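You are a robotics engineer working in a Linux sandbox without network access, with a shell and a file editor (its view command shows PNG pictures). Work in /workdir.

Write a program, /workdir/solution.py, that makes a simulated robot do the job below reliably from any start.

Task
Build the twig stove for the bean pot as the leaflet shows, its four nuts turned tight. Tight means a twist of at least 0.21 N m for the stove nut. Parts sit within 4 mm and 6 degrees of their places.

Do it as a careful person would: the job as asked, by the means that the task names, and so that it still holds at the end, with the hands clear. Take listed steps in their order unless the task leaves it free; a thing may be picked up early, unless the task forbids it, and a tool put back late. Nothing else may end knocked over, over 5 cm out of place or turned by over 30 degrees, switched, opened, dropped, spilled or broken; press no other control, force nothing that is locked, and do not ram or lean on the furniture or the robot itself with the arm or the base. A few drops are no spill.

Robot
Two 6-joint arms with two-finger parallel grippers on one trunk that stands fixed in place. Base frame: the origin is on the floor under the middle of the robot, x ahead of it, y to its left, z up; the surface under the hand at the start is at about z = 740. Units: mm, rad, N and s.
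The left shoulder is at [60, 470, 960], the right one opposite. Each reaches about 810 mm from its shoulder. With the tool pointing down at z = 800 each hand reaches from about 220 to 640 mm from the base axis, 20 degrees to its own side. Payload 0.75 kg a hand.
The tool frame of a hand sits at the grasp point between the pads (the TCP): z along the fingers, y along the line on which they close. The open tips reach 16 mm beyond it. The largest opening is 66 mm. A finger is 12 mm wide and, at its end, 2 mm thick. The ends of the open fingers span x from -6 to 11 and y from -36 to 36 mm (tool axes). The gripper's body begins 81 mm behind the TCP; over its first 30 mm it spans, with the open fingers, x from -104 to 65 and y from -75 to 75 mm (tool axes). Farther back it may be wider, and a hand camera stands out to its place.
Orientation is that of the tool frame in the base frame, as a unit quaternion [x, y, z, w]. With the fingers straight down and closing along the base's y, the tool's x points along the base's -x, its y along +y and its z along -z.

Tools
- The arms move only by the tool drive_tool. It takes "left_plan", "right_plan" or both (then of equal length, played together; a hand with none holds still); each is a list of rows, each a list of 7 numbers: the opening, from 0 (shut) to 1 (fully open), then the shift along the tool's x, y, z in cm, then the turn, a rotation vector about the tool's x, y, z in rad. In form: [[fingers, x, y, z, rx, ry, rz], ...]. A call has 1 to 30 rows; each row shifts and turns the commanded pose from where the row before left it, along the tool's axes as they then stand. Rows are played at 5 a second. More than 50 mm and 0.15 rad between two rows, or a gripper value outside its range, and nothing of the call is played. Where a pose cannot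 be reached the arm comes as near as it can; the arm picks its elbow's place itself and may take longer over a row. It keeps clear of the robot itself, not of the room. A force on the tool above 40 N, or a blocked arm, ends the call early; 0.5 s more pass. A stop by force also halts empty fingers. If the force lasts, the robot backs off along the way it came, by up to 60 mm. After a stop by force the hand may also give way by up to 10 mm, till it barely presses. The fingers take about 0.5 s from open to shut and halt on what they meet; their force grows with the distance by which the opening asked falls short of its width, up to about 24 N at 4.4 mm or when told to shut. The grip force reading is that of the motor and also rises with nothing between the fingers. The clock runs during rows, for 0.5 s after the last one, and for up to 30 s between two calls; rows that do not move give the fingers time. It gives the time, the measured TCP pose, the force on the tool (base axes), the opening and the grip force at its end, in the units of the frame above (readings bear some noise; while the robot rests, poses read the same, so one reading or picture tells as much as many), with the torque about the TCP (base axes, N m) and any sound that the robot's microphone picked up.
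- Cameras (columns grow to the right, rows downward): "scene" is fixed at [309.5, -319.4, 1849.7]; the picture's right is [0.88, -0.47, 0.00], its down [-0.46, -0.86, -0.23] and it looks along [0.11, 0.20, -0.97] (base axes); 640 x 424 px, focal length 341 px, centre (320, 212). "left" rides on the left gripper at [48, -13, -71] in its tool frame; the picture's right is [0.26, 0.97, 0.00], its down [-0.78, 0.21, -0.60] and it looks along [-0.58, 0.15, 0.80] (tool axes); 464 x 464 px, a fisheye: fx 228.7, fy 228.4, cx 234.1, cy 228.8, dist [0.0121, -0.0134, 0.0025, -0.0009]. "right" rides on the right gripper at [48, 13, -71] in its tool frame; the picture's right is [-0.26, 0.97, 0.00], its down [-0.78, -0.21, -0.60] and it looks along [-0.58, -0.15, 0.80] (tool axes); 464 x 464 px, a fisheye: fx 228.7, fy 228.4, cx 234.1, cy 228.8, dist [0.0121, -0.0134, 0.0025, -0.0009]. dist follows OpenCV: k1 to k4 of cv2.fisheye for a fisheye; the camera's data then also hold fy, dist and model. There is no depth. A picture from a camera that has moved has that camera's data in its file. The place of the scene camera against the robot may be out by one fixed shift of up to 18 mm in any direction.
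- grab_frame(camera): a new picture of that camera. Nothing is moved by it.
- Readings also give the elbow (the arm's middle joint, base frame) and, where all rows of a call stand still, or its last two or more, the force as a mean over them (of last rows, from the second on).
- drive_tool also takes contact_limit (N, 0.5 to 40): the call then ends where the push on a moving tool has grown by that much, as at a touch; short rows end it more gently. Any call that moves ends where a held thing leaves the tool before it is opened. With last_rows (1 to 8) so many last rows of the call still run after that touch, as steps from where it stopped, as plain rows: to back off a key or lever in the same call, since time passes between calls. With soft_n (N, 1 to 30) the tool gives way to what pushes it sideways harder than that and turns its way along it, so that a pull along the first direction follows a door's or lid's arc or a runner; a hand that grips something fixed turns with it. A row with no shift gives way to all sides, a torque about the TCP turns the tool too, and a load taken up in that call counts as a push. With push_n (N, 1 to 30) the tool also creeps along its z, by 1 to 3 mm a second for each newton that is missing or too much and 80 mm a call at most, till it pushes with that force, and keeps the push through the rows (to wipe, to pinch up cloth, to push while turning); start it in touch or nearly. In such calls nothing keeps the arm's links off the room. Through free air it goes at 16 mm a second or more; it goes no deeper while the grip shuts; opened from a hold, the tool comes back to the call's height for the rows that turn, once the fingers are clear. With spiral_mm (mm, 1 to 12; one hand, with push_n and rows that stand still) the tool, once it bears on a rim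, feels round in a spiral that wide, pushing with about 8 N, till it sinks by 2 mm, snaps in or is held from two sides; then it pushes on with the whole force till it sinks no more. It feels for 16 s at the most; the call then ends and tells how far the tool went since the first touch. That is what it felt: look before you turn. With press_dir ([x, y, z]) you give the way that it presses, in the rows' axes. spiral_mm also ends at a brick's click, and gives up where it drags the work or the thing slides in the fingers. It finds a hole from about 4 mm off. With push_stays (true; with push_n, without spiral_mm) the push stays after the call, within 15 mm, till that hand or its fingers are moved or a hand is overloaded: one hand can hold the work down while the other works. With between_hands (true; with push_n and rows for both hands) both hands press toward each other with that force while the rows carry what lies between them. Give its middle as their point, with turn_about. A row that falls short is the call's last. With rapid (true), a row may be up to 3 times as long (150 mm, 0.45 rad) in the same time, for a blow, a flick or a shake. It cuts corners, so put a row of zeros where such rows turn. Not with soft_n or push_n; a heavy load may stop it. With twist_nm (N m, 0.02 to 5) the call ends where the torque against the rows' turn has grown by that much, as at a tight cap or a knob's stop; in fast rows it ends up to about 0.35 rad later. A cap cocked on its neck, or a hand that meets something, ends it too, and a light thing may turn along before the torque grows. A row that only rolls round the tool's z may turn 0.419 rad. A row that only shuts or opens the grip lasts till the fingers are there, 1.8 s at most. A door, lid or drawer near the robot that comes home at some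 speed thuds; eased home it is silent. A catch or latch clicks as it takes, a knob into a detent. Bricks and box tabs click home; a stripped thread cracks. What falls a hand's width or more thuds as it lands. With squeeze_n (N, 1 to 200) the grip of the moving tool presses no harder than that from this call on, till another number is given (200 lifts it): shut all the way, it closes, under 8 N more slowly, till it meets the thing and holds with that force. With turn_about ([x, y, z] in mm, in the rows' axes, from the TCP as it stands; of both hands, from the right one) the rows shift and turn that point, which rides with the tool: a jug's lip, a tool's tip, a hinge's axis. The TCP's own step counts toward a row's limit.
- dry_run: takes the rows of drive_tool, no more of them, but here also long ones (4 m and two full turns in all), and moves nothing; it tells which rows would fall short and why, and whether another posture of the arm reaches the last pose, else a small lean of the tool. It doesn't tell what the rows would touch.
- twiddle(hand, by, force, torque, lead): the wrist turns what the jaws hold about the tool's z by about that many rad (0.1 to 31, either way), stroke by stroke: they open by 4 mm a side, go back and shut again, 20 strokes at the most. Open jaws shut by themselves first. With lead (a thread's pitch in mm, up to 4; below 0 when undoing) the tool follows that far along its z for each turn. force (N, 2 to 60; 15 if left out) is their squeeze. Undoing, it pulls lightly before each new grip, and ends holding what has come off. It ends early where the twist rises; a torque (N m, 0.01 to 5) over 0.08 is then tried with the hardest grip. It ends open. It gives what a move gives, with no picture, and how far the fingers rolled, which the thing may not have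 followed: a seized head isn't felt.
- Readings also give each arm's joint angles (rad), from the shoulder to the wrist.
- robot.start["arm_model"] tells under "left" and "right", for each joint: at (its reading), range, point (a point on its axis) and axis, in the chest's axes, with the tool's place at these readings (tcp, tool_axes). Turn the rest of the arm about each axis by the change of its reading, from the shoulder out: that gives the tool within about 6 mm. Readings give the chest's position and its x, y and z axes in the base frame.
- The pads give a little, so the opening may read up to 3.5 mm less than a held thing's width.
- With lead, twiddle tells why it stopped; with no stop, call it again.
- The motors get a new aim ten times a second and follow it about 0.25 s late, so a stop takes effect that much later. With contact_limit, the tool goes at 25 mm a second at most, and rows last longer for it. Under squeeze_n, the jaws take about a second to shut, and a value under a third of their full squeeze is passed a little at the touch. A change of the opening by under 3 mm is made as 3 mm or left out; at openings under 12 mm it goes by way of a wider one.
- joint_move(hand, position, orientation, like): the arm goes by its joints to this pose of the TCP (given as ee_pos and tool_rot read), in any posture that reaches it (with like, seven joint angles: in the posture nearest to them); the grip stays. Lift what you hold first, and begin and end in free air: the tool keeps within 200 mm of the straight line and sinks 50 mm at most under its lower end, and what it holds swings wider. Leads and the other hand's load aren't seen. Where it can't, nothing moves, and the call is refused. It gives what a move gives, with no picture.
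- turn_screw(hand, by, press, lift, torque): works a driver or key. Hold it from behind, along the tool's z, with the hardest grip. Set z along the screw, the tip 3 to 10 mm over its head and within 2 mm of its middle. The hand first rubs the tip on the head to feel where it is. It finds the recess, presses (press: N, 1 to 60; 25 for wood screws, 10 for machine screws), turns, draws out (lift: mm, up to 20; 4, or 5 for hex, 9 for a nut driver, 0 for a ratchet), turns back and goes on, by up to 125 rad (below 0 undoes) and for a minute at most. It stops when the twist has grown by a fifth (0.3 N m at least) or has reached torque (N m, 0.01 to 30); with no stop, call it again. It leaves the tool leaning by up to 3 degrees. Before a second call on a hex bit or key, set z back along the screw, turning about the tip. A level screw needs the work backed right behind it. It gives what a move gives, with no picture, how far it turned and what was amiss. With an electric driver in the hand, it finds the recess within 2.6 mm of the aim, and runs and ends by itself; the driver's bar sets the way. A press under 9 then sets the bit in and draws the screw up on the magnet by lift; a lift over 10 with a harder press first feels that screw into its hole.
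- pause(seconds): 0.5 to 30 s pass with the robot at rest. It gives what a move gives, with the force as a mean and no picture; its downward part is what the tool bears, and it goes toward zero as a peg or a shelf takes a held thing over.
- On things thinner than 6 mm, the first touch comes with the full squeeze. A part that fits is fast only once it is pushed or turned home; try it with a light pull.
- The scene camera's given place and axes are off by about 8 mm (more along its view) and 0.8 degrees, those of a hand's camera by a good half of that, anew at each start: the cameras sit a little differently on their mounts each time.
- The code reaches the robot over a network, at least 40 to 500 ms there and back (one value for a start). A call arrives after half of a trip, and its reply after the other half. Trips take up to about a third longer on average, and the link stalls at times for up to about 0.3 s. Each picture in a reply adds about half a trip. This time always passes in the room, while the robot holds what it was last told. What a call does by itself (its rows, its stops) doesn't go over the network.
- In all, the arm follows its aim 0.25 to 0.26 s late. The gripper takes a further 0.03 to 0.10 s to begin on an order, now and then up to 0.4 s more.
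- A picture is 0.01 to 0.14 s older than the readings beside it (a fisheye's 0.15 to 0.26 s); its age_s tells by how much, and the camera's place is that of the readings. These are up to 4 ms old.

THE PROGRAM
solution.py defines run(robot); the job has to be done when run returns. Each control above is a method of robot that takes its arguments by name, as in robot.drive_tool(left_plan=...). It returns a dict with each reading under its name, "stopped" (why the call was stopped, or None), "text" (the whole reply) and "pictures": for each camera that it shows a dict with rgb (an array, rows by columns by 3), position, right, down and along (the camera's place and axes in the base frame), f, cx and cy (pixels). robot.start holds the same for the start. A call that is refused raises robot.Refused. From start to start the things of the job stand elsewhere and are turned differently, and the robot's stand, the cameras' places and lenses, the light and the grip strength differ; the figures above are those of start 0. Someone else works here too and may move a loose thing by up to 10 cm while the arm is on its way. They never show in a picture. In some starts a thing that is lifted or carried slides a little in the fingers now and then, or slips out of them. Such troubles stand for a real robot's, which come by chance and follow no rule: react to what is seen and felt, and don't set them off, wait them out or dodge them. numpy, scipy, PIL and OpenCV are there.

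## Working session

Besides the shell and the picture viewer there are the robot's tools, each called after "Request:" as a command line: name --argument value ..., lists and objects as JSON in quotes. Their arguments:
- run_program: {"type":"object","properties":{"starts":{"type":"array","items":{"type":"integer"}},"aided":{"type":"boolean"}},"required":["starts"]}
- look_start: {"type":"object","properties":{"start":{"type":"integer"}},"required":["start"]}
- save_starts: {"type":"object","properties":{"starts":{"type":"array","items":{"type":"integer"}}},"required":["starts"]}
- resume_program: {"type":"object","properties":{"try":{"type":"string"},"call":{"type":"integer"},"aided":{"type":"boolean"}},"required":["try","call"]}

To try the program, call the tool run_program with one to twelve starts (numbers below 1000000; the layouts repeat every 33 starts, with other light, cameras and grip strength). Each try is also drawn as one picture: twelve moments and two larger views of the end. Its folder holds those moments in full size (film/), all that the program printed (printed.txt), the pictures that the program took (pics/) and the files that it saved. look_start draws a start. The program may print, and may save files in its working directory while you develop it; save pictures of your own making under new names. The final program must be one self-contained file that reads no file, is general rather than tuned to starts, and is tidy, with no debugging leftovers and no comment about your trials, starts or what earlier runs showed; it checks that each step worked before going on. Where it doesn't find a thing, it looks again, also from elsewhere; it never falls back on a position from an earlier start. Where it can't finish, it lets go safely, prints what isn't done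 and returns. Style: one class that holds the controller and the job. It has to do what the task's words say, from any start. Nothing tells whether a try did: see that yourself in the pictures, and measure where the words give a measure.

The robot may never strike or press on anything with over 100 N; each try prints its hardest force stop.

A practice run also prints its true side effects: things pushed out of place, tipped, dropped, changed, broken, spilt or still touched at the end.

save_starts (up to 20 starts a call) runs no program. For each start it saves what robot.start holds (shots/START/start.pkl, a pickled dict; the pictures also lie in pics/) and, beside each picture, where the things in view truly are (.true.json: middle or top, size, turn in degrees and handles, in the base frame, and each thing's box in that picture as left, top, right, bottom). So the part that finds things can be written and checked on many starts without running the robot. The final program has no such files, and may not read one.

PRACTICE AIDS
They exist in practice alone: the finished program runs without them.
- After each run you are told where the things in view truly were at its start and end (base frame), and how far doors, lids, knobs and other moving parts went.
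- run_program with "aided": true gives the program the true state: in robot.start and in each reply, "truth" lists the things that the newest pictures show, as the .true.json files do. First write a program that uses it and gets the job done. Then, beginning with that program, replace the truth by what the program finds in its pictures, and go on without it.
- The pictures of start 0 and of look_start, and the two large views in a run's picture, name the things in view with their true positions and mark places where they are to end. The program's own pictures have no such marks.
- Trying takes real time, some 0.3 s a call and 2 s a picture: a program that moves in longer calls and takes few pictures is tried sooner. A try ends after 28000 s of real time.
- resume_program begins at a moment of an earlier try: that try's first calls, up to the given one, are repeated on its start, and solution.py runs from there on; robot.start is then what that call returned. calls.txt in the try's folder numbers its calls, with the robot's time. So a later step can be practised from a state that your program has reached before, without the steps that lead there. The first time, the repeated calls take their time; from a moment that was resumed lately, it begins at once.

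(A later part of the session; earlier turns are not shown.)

```bash
cd /workdir/dev/src; cat f_calib.py g_robot.py; cd ..; cat dv.py an.py mv.py common.py q3.py q10.py
```

```text
class Calibration:
    """Finds the arms' errors and the poses of large things together, from pictures of those things."""

    def __init__(self, arms, things, spreads, common):
        """The things' poses are guessed, each with a covariance of its own and all with a common one."""
        self.arms, self.things, self.sightings = arms, things, []
        self.guesses = [thing.pose for thing in things]
        shared = np.vstack([adjoint(inverse(guess)) for guess in self.guesses])
        self.spread = block_diag(np.diag(np.tile(Arm.ERROR_SPREAD, 2) ** 2),
                                 block_diag(*spreads) + shared @ common @ shared.T)
        self.firmness = np.linalg.inv(self.spread)

    def expect(self, picture, thing):
        """How the thing's pose in the picture goes with the unknowns, and how much it scatters besides."""
        arm = picture.arm
        tool = arm.tool_at(picture.joints)
        picture.frame = tool @ arm.mount
        motion = arm.jacobian(picture.joints + arm.bend(picture.joints), carry(inverse(tool), thing.pose[:3, 3]))
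        motion = -np.kron(np.eye(2), thing.pose[:3, :3].T) @ motion
        slope = np.zeros((6, len(self.spread)))
        first, second = 10 * self.arms.index(arm), 20 + 6 * self.things.index(thing)
        slope[:, first:first + 10] = np.hstack([motion, (motion * arm.burden(picture.joints))[:, 1:5]])
        slope[:, second:second + 6] = np.eye(6)
        return slope, doubt(0.7, 0.17, inverse(thing.pose) @ picture.frame)

    def seek(self, picture, thing, others):
        slope, scatter = self.expect(picture, thing)
        spread = slope @ self.spread @ slope.T + 4 * scatter
        return Fit([picture], thing.shape, thing.pose, spread, [other for other in others if other is not thing]).best()

    def learn(self, picture, thing, match):
        """Takes in a match, if it is a clear one."""
        if match.share > 0.33 and match.length > 450:
            blur = 4 * np.linalg.inv(match.information + 1e-4 * np.eye(6))
            self.sightings.append((picture, thing, inverse(picture.frame) @ match.pose, blur))
            self.solve()
            self.solve()

    def solve(self):
        state = np.concatenate([arm.errors for arm in self.arms] + [
            to_change(inverse(guess) @ thing.pose) for thing, guess in zip(self.things, self.guesses)])
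        information, pull = self.firmness.copy(), -self.firmness @ state
        self.misses = []
        for picture, thing, seen, blur in self.sightings:
            slope, scatter = self.expect(picture, thing)
            miss, weight = to_change(inverse(thing.pose) @ picture.frame @ seen), np.linalg.inv(blur + scatter)
            self.misses.append(miss @ weight @ miss)
            if len(self.misses) < len(self.sightings):
                weight /= 1 + (self.misses[-1] / 25) ** 2
            information += slope.T @ weight @ slope
            pull += slope.T @ weight @ miss
        self.spread = np.linalg.inv(information)
        change = self.spread @ pull
        for arm, part in zip(self.arms, change[:20].reshape(2, 10)):
            arm.errors = arm.errors + part
        for thing, part in zip(self.things, change[20:].reshape(-1, 6)):
            thing.pose = thing.pose @ from_change(part)


# --------------------------------------------------------------------------------- the robot

VIEW_TURNS = np.array([rotation(lean * DEG * spin[:3, 0]) @ roll[:3, :3] @ DOWN
                       for lean, count in ((0, 1), (15, 8), (30, 8)) for spin in spins(count) for roll in spins(18)])
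SURVEY = {"left": [(20, 30), (-60, 0), (80, 150), (60, 380), (-100, 420), (-140, 260), (-140, 90)],
          "right": [(20, -30), (-70, 0), (150, -130), (165, -290), (110, -430), (-80, -440), (-20, -260),
                    (-150, -300), (-150, -100)]}


class Setback(Exception):
    """A step did not work out and has to be tried afresh."""


class StoveBuilder:
    """The robot's controller and the job."""

    def __init__(self, robot):
        self.robot = robot
        self.left, self.right = self.arms = Arm("left"), Arm("right")
        self.fixtures = [Thing(TABLE_TOP, pose()), Thing(STAND, pose())]
        self.board = self.base = None
        self.parts = []
        self.random = np.random.default_rng(0)
        self.read(robot.start)

    def things(self, *but):
        """All that is known to stand about, but for these things and for what the hands hold."""
        left_out = [*but, self.left.load, self.right.load]
        return [thing for thing in self.fixtures + self.parts if thing not in left_out]

    def other(self, arm):
        return self.left if arm is self.right else self.right

    # ---- moving

    def read(self, reply):
        for arm in self.arms:
            arm.read(reply)
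        return reply

    def swing(self, arm, joints):
        """Moves by the joints, after which the arm's command is known exactly."""
        arm.command = joints + arm.sag(joints)
        tool = arm.links(arm.command)[-1]
        self.read(self.robot.joint_move(
            hand=arm.side, position=tool[:3, 3].tolist(), orientation=Rotation.from_matrix(tool[:3, :3]).as_quat().tolist(),
            like=np.insert(arm.command * arm.signs, 2, 0).tolist()))

    def play(self, arm, commands, rest=0, **options):
        """Plays a list of joint commands, then `rest` rows that stand still."""
        commands = list(np.clip(list(commands) + [commands[-1]] * rest, arm.LOW, arm.HIGH))
        for first in range(0, len(commands), 30):
            tools = [arm.links(command)[-1] for command in [arm.command] + commands[first:first + 30]]
            rows = [[float(arm.opening / 66), *(to_change(inverse(before) @ after) / [10, 10, 10, 1, 1, 1]).tolist()]
                    for before, after in zip(tools, tools[1:])]
            reply = self.robot.drive_tool(**{f"{arm.side}_plan": rows}, **options)
            arm.command = commands[first:first + 30][-1]
            self.read(reply)
            if reply["stopped"] or "out of reach" in reply["text"]:
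                arm.command = arm.joints
                raise Setback(reply["stopped"] or "a pose was out of reach")

    @staticmethod
    def pace(arm, corners, stride):
        """Joint readings along a path with these corners, up to `stride` mm apart, with gentle ends."""
        fine = np.vstack([np.linspace(a, b, 8, endpoint=False) for a, b in zip(corners, corners[1:])] + [corners[-1]])
        tools = np.array([arm.links(joints)[-1] for joints in fine])
        shifts = norm(np.diff(tools[:, :3, 3], axis=0))
        turns = norm(np.diff(tools[:, :3, :3], axis=0).reshape(-1, 9)) / 2 ** 0.5
        lengths = np.r_[0, np.cumsum(np.max([shifts, 350 * turns, 200 * np.abs(np.diff(fine, axis=0)).max(1)], 0) + 1e-9)]
        count = int(np.ceil(lengths[-1] / stride))
        steps = np.r_[0.3, 0.7, np.ones(count - 1), 0.7, 0.3] if count > 1 else np.ones(1)
        marks = np.cumsum(steps) / steps.sum() * lengths[-1]
        return np.array([np.interp(marks, lengths, column) for column in fine.T]).T

    def slide(self, arm, goal, stride=12, rest=0, **options):
        """Moves the tool along a straight line."""
        corners = arm.solve(between(arm.tool, goal, np.linspace(0, 1, 6)))
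        if (arm.leeway(corners[1:]) < -0.08).any():
            raise Setback("a straight move would leave the arm's reach")
        self.play(arm, arm.commands(self.pace(arm, corners, stride)), rest, **options)

    def settle(self, arm, goal, point=(0, 0, 0), within=(0.5, 0.5, 1.5), turn=1.2 * DEG, tries=6):
        """Corrects the tool's pose till the given point of it is close to its goal."""
        for _ in range(tries):
            miss = carry(goal, point) - carry(arm.tool, point)
            twist = rotation_vector(goal @ inverse(arm.tool))
            self.note('settle', miss, twist / DEG) #DEV
            if norm(miss / within) < 1 and norm(twist) < turn:
                break
            if norm(miss) > 6 or norm(twist) > 2 * DEG:
                self.slide(arm, goal)
                continue
            weights = np.array([1, 1, 0.6, 80, 80, 80])
            slope = arm.jacobian(arm.joints, point) * weights[:, None]
            reluctance = np.diag([20, 70, 30, 20, 20, 10]) ** 2
            change = np.linalg.solve(slope.T @ slope + reluctance, slope.T @ (np.r_[miss, twist] * weights))
            self.play(arm, arm.commands([arm.joints + change]))

    def set_fingers(self, arm, opening, **options):
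        arm.opening = opening
        self.play(arm, [arm.command], **options)

    def route(self, arm, goal, things):
        """The legs up, across and down of the lowest clear way to these joint readings."""
        balls = arm.balls()
        lowest = min(arm.tool[2, 3], arm.tool_at(goal)[2, 3])
        for height in np.arange(lowest, max(lowest + 1, 1100), 20):
            up, down = arm.rise(arm.joints, height), arm.rise(goal, height)[::-1]
            if clearance(arm.tools_at(self.pace(arm, [up[-1], down[0]], 15)), balls, things).min() > 14:
                return up, [up[-1], down[0]], down
        raise Setback("there is no clear way for the hand")

    def travel(self, arm, tool, rest=1):
        """Takes the tool to a pose over the top of everything; the other arm makes way."""
        goal, other = arm.solve(tool), self.other(arm)
        legs = self.route(arm, goal, self.things())
        path = np.vstack([self.pace(arm, leg, stride) for leg, stride in zip(legs, (30, 42, 25)) if len(leg) > 1])
        if not other.parked and tool is not arm.home and clearance(arm.tools_at(path), arm.balls(), other.bulk()).min() < 25:
            self.park(other)
        arm.parked = False
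        self.play(arm, arm.commands(path), rest)

    def park(self, arm):
        if not arm.parked:
            self.travel(arm, arm.home, rest=0)
            arm.parked = True

    # ---- seeing

    def grab(self, camera):
        return Picture(self.robot.grab_frame(camera=camera)["pictures"][camera])

    def look(self, arm):
        """A new picture from the arm's camera, with its fingers masked."""
        picture = self.grab(arm.side)
        picture.arm, picture.joints, picture.frame = arm, arm.joints, arm.tool @ arm.mount
        for piece in Hand(arm.width).pieces():
            picture.cover(carry(inverse(arm.mount), piece))
        self.keep(picture) #DEV
        return picture

    def viewpoint(self, arm, target, distance, slant, screens, obstacles, shunned=(), floor=0):
        """The cost and the tool's pose of the best view of the target, at about this distance and slant.

        The view is to be from another side than the shunned points.
        """
        turns = np.tile(VIEW_TURNS, (4, 1, 1))
        stretch = np.repeat([1, 1.25, 1.6, 2.2], len(VIEW_TURNS))
        sights = turns @ arm.mount[:3, :3] @ unit(Z - 0.38 * Y)
        eyes = target - distance * stretch[:, None] * sights
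        tools = poses(eyes - turns @ arm.mount[:3, 3], turns)
        joints = arm.solve(tools)
        costs = (4 * stretch + 4 * np.abs(np.arccos(-sights[:, 2]) - slant) + 0.4 * norm(joints - arm.joints)
                 + 10 * screened(eyes, target, screens) + self.random.random(len(eyes)))
        for point in shunned:
            costs += 4 * np.exp(-(norm(sights - unit(target - point)) / 0.5) ** 2)
        order = np.argsort(costs)
        order = order[(arm.leeway(joints[order]) > 0.15) & (tools[order, 2, 3] > floor)]
        for some in np.array_split(order, len(order) // 40 + 1):
            free = some[clearance(tools[some], arm.balls(), obstacles) > 24]
            if len(free):
                return costs[free[0]], tools[free[0]]
        return np.inf, None

    def find_mount(self, arm):
        """Learns where the camera sits from how it shows the open fingers."""
        picture = Picture(self.robot.start["pictures"][arm.side])
        picture.frame = pose()
        match = Fit([picture], Hand(arm.width), inverse(arm.mount), doubt(4.5, 0.3, arm.mount)).best(8)
        arm.mount = inverse(match.pose)

    def overview(self):
        """Finds the board and the base roughly with the scene camera; the arms move if they hide them."""
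        for waist in (0.0, 0.5, -0.3, 0.9):
            for arm in self.arms[::-1]:
                self.swing(arm, arm.solve(arm.home) + waist * arm.sign * np.eye(6)[0])
            pictures = [self.grab("scene")]
            stances = [pose(Z * BOARD_TOP, rotation(Z * angle * DEG)) for angle in range(-10, 11, 2)]
            _, guess = scan(pictures, LAID_BOARD, stances, grid(280, 620, -300, 200, 6), most=300)[0]
            board = Fit(pictures, LAID_BOARD, guess, doubt(5, (0.3, 0.3, 1.5))).best()
            guesses = scan(pictures, BASE, spins(72), carry(board.pose, grid(-130, 200, -200, 200, 6)), most=200)
            base = max((Fit(pictures, BASE, guess, doubt(4, (1, 1, 3))).best(2) for _, guess in guesses[:6]), key=merit)
            self.note('overview', board.share, base.share) #DEV
            if board.share > 0.45 and base.share > 0.5:
                level = upright(board.pose, BOARD_TOP)
                self.board = Thing(BOARD, level)
                self.base = Thing(BASE, upright(level @ inverse(board.pose) @ base.pose, BOARD_TOP))
                return
        raise Setback("the board and the base were not found")

    def survey(self):
        """Pictures of all of the board and of the table around it."""
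        pictures = []
        for arm in self.arms:
            arm.opening, taken = 66, []
            for x, y in SURVEY[arm.side]:
                target = carry(self.board.pose, (x, y, 15))
                _, tool = self.viewpoint(arm, target, 255, 15 * DEG, [], self.things(), [each.eye for each in taken], 940)
                if tool is not None:
                    self.travel(arm, tool)
                    taken.append(self.look(arm))
            self.park(arm)
            pictures += taken
        return pictures

    def calibrate(self, pictures):
        """Learns the arms' errors, and the poses of the base and the board."""
        marks = [self.base, self.board, Thing(TOP, self.board.pose @ pose((60, 328, 10)))]
        spreads = [doubt(4, (1.5, 2, 1)), doubt(0.4, 0.1), doubt((3, 3, 0.4), (0.1, 0.1, 1))]
        calibration = Calibration(self.arms, marks, spreads, doubt((15, 15, 0), (0, 0, 1), self.board.pose))

        def seek(picture, mark):
            return picture, mark, calibration.seek(picture, mark, marks + [Thing(RACKED, self.board.pose)])

        for arm in self.arms:
            own = [picture for picture in pictures if picture.arm is arm]
            first = max((seek(picture, self.base) for picture in own[:3]), key=lambda sighting: sighting[2].merit)
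            calibration.learn(*first)
            for picture, mark in itertools.product(own, marks):
                if (picture, mark) != first[:2]:
                    calibration.learn(*seek(picture, mark))
        for picture in pictures:
            picture.frame = picture.arm.tool_at(picture.joints) @ picture.arm.mount
        self.say('calibrated', len(calibration.misses), np.round(calibration.misses).astype(int)) #DEV

    def get_bearings(self):
        for arm in self.arms:
            self.find_mount(arm)
        self.overview()
        leaflet = Thing(LEAFLET, self.board.pose @ pose((-15, -15, 0)))
        self.fixtures += [self.board, self.base, leaflet]
        pictures = self.survey()
        self.checkpoint('surveyed') #DEV
        self.calibrate(pictures)
        leaflet.pose = self.board.pose
        return pictures

"""development wrapper: logging, checkpoints"""
import os
os.environ['OPENBLAS_NUM_THREADS']='1'
import pickle,time,sys,traceback
import numpy as np
np.set_printoptions(precision=2,suppress=True,linewidth=200)
from lib import *
class Tap:
    def __init__(s,robot): s._r=robot;s.start=robot.start;s.Refused=robot.Refused;s.n=0;s.last=robot.start;s.truth=robot.start.get('truth');s.f=open('replies.pkl','wb');s.data=None
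    def __getattr__(s,k):
        def call(**kw):
            s.n+=1;r=getattr(s._r,k)(**kw)
            if 'left_ee_pos' in r: s.last=r
            if r.get('truth'): s.truth=r['truth']
            if k=='grab_frame': s.data=list(r['pictures'].values())[0]
            pickle.dump((s.n,k,kw,{a:b for a,b in r.items() if a!='pictures'}),s.f);s.f.flush()
            return r
        return call
def extra(r):
    return ' / '.join(l for l in r['text'].split('\n') if not l.startswith(('time:','chest','left_','right_')) and 'joints allow' not in l)
class Dev(StoveBuilder):
    def __init__(s,robot):
        s._log=open('log.txt','w');s._np=0;os.makedirs('looks',exist_ok=True);s._mv=open('moves.pkl','wb')
        super().__init__(Tap(robot))
    def note(s,*a):
        print('[%d %.0f]'%(s.robot.n,s.robot.last['time']),*[round(float(x),2) if isinstance(x,(float,np.floating)) else x for x in a],file=s._log,flush=True)
    def say(s,*a): s.note(*a);print('[%d]'%s.robot.n,*[round(float(x),2) if isinstance(x,(float,np.floating)) else x for x in a])
    def keep(s,p):
        p.n=s.robot.n
        pickle.dump(dict(data=s.robot.data,side=p.arm.side,joints=p.joints,width=p.arm.width,errors=p.arm.errors,mount=p.arm.mount,truth=s.robot.truth),open('looks/%04d.pkl'%s.robot.n,'wb'))
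    def read(s,r):
        super().read(r)
        pickle.dump((s.robot.n,[(a.command,a.joints,a.way,a.width,a.force) for a in s.arms]),s._mv);s._mv.flush()
        if s.robot.n and extra(r): s.note('TEXT',extra(r))
        return r
    def checkpoint(s,name):
        pickle.dump({k:v for k,v in s.__dict__.items() if k[0]!='_' and k!='robot'},open('ck_%d.pkl'%s.robot.n,'wb'));s.note('CHECKPOINT',name)
    def restore(s,path):
        s.__dict__.update(pickle.load(open('/workdir/runs/'+path,'rb')));s.robot.n=int(path.split('_')[-1][:-4]);s.read(s.robot.start)
"""offline analysis of Dev runs"""
from mv import *
def rdir(run): return glob.glob(f'/workdir/runs/{run:03d}_*' if isinstance(run,int) else f'/workdir/runs/{run[0]:03d}_start{run[1]}')[0]
def lookn(run): return [int(f[-8:-4]) for f in sorted(glob.glob(rdir(run)+'/looks/*.pkl'))]
def look(run,n,arms=None):
    d=pickle.load(open(rdir(run)+'/looks/%04d.pkl'%n,'rb'));p=Picture(d['data']);a=Arm(d['side']);a.errors=d['errors'];a.mount=d['mount'];a.joints=d['joints'];a.width=d['width']
    if arms: b=arms[d['side']=='right'];a.errors=b.errors;a.mount=b.mount
    p.arm=a;p.joints=d['joints'];p.frame=a.tool@a.mount;p.n=n;p.truth=d['truth']
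    for piece in Hand(d['width']).pieces(): p.cover(carry(inverse(a.mount),piece))
    return p
def stream(path):
    f=open(path,'rb');o=[]
    try:
        while 1: o.append(pickle.load(f))
    except Exception: return o
def ck(run,n=None):
    fs=sorted(glob.glob(rdir(run)+'/ck_*.pkl'),key=lambda f:int(f.split('_')[-1][:-4]))
    return pickle.load(open(fs[-1] if n is None else fs[0] if n==0 else rdir(run)+'/ck_%d.pkl'%n,'rb'))
def lab(im,t):
    im=np.ascontiguousarray(im).copy();cv2.putText(im,str(t),(4,18),0,.6,(255,255,0),2);return im
import os
os.environ['OPENBLAS_NUM_THREADS']='1'
from common import *
from lib import *
import time,sys
COL=[(255,0,0),(0,255,0),(0,255,255),(255,0,255)]
def draw(pic,things,f=2,at=None,half=60):
    im=up(pic.rgb,f)
    for k,t in enumerate(things):
        tr=Trace(pic,t.shape,t.pose,[o for o in things if o is not t],5000)
        for u in (pic.pixels(carry(tr.back@t.pose,tr.points))+.5)*f-.5: cv2.circle(im,tuple(np.round(u*8).astype(int)),5,COL[k%4],-1,cv2.LINE_AA,3)
    if at is not None:
        u=(pic.pixels(carry(inverse(pic.frame),at))+.5)*f;im=cv2.getRectSubPix(im,(int(2*half*f),)*2,(float(int(u[0]))+.5,float(int(u[1]))+.5))
    return im
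import json,pickle,numpy as np,cv2,glob
def truth(s):
    seen={}
    for c in ('scene','left','right'):
        for t in json.load(open(f'/workdir/shots/{s}/pics/000_{c}.true.json'))['things']:
            seen[(t['name'],tuple(t.get('centre',t.get('top',[]))))]=t
    return list(seen.values())
def start(s): return pickle.load(open(f'/workdir/shots/{s}/start.pkl','rb'))
def tile(ims,cols):
    h=max(i.shape[0] for i in ims);w=max(i.shape[1] for i in ims)
    rows=(len(ims)+cols-1)//cols
    o=np.zeros((rows*h,cols*w,3),np.uint8)
    for k,i in enumerate(ims):
        o[k//cols*h:k//cols*h+i.shape[0],k%cols*w:k%cols*w+i.shape[1]]=i
    return o
def save(n,rgb): cv2.imwrite('/workdir/view/'+n,np.ascontiguousarray(rgb[...,::-1]))
def log(run):
    return pickle.load(open(glob.glob(f'/workdir/runs/{run:03d}_*/log.pkl' if isinstance(run,int) else f'/workdir/runs/{run[0]:03d}_start{run[1]}/log.pkl')[0],'rb'))
def pics(run):
    o=[]
    for n,r in log(run):
        if n=='pic':
            for c,p in r['pictures'].items(): p=dict(p);p['cam']=c;p['name']=r.get('name');p['at']=r.get('at');p['truth']=r.get('truth');o.append(p)
    return o
def up(i,f=2): return cv2.resize(i,None,fx=f,fy=f,interpolation=cv2.INTER_CUBIC)
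np.set_printoptions(precision=2,suppress=True,linewidth=200)
import sys
from an import *
r=int(sys.argv[1]);ns=[int(a) for a in sys.argv[2:]] or lookn(r)
print(lookn(r))
save('a.png',tile([lab(look(r,n).rgb,n) for n in ns],4 if len(ns)>6 else 3))
from an import *
def tb(s):
    t=[t for t in truth(s) if t['name']=='stove base'][0];u=[t for t in truth(s) if t['name']=='stove top'][0]
    return pose((*t['centre'][:2],752),rotation(Z*(t['yaw']+90)*DEG))@pose((23.5,0,0)),pose((*u['centre'][:2],762),rotation(Z*(u['yaw']+90)*DEG))
KIT=Shape([(-160,160,-425,425,-12,0),(-100,-70,-401,-115,0,16),(-27,147,241,415,10,13)]+[(37,123,y-9,y+9,0,86) for y in BRICK_RACKS]+[(8,142,y-1.5,y+1.5,0,99) for y in WALL_RACKS])
if __name__=='__main__':
  for s in range(33):
    B,T=tb(s);K=T@pose((-60,-328,-10));p=Picture(start(s)['pictures']['scene']);t=time.time()
    st=[pose(Z*752,rotation(Z*a*DEG)) for a in range(-8,9,2)]
    r=scan([p],KIT,st,grid(300,600,-280,150,6),most=300);m=Fit([p],KIT,r[0][1],doubt((5,5,5),(.3,.3,1.5))).best()
    t1=time.time()
    pl=carry(m.pose,grid(-120,160,-170,170,6));r2=scan([p],BASE,spins(72),pl,most=200)
    ms=[Fit([p],BASE,x[1],doubt((4,4,3),(1,1,3))).best(2) for x in r2[:4]];m2=max(ms,key=merit)
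    print(s,round(r[0][0],2),round(m.share,2),(to_change(inverse(K)@m.pose)*[1,1,1,57,57,57]).round(),'|',[(round(float(x.share),2),round(rotation_vector(x.pose)[2]*57)) for x in ms],(to_change(inverse(B)@m2.pose)*[1,1,1,57,57,57]).round(),round(t1-t,1),round(time.time()-t1,1))
```

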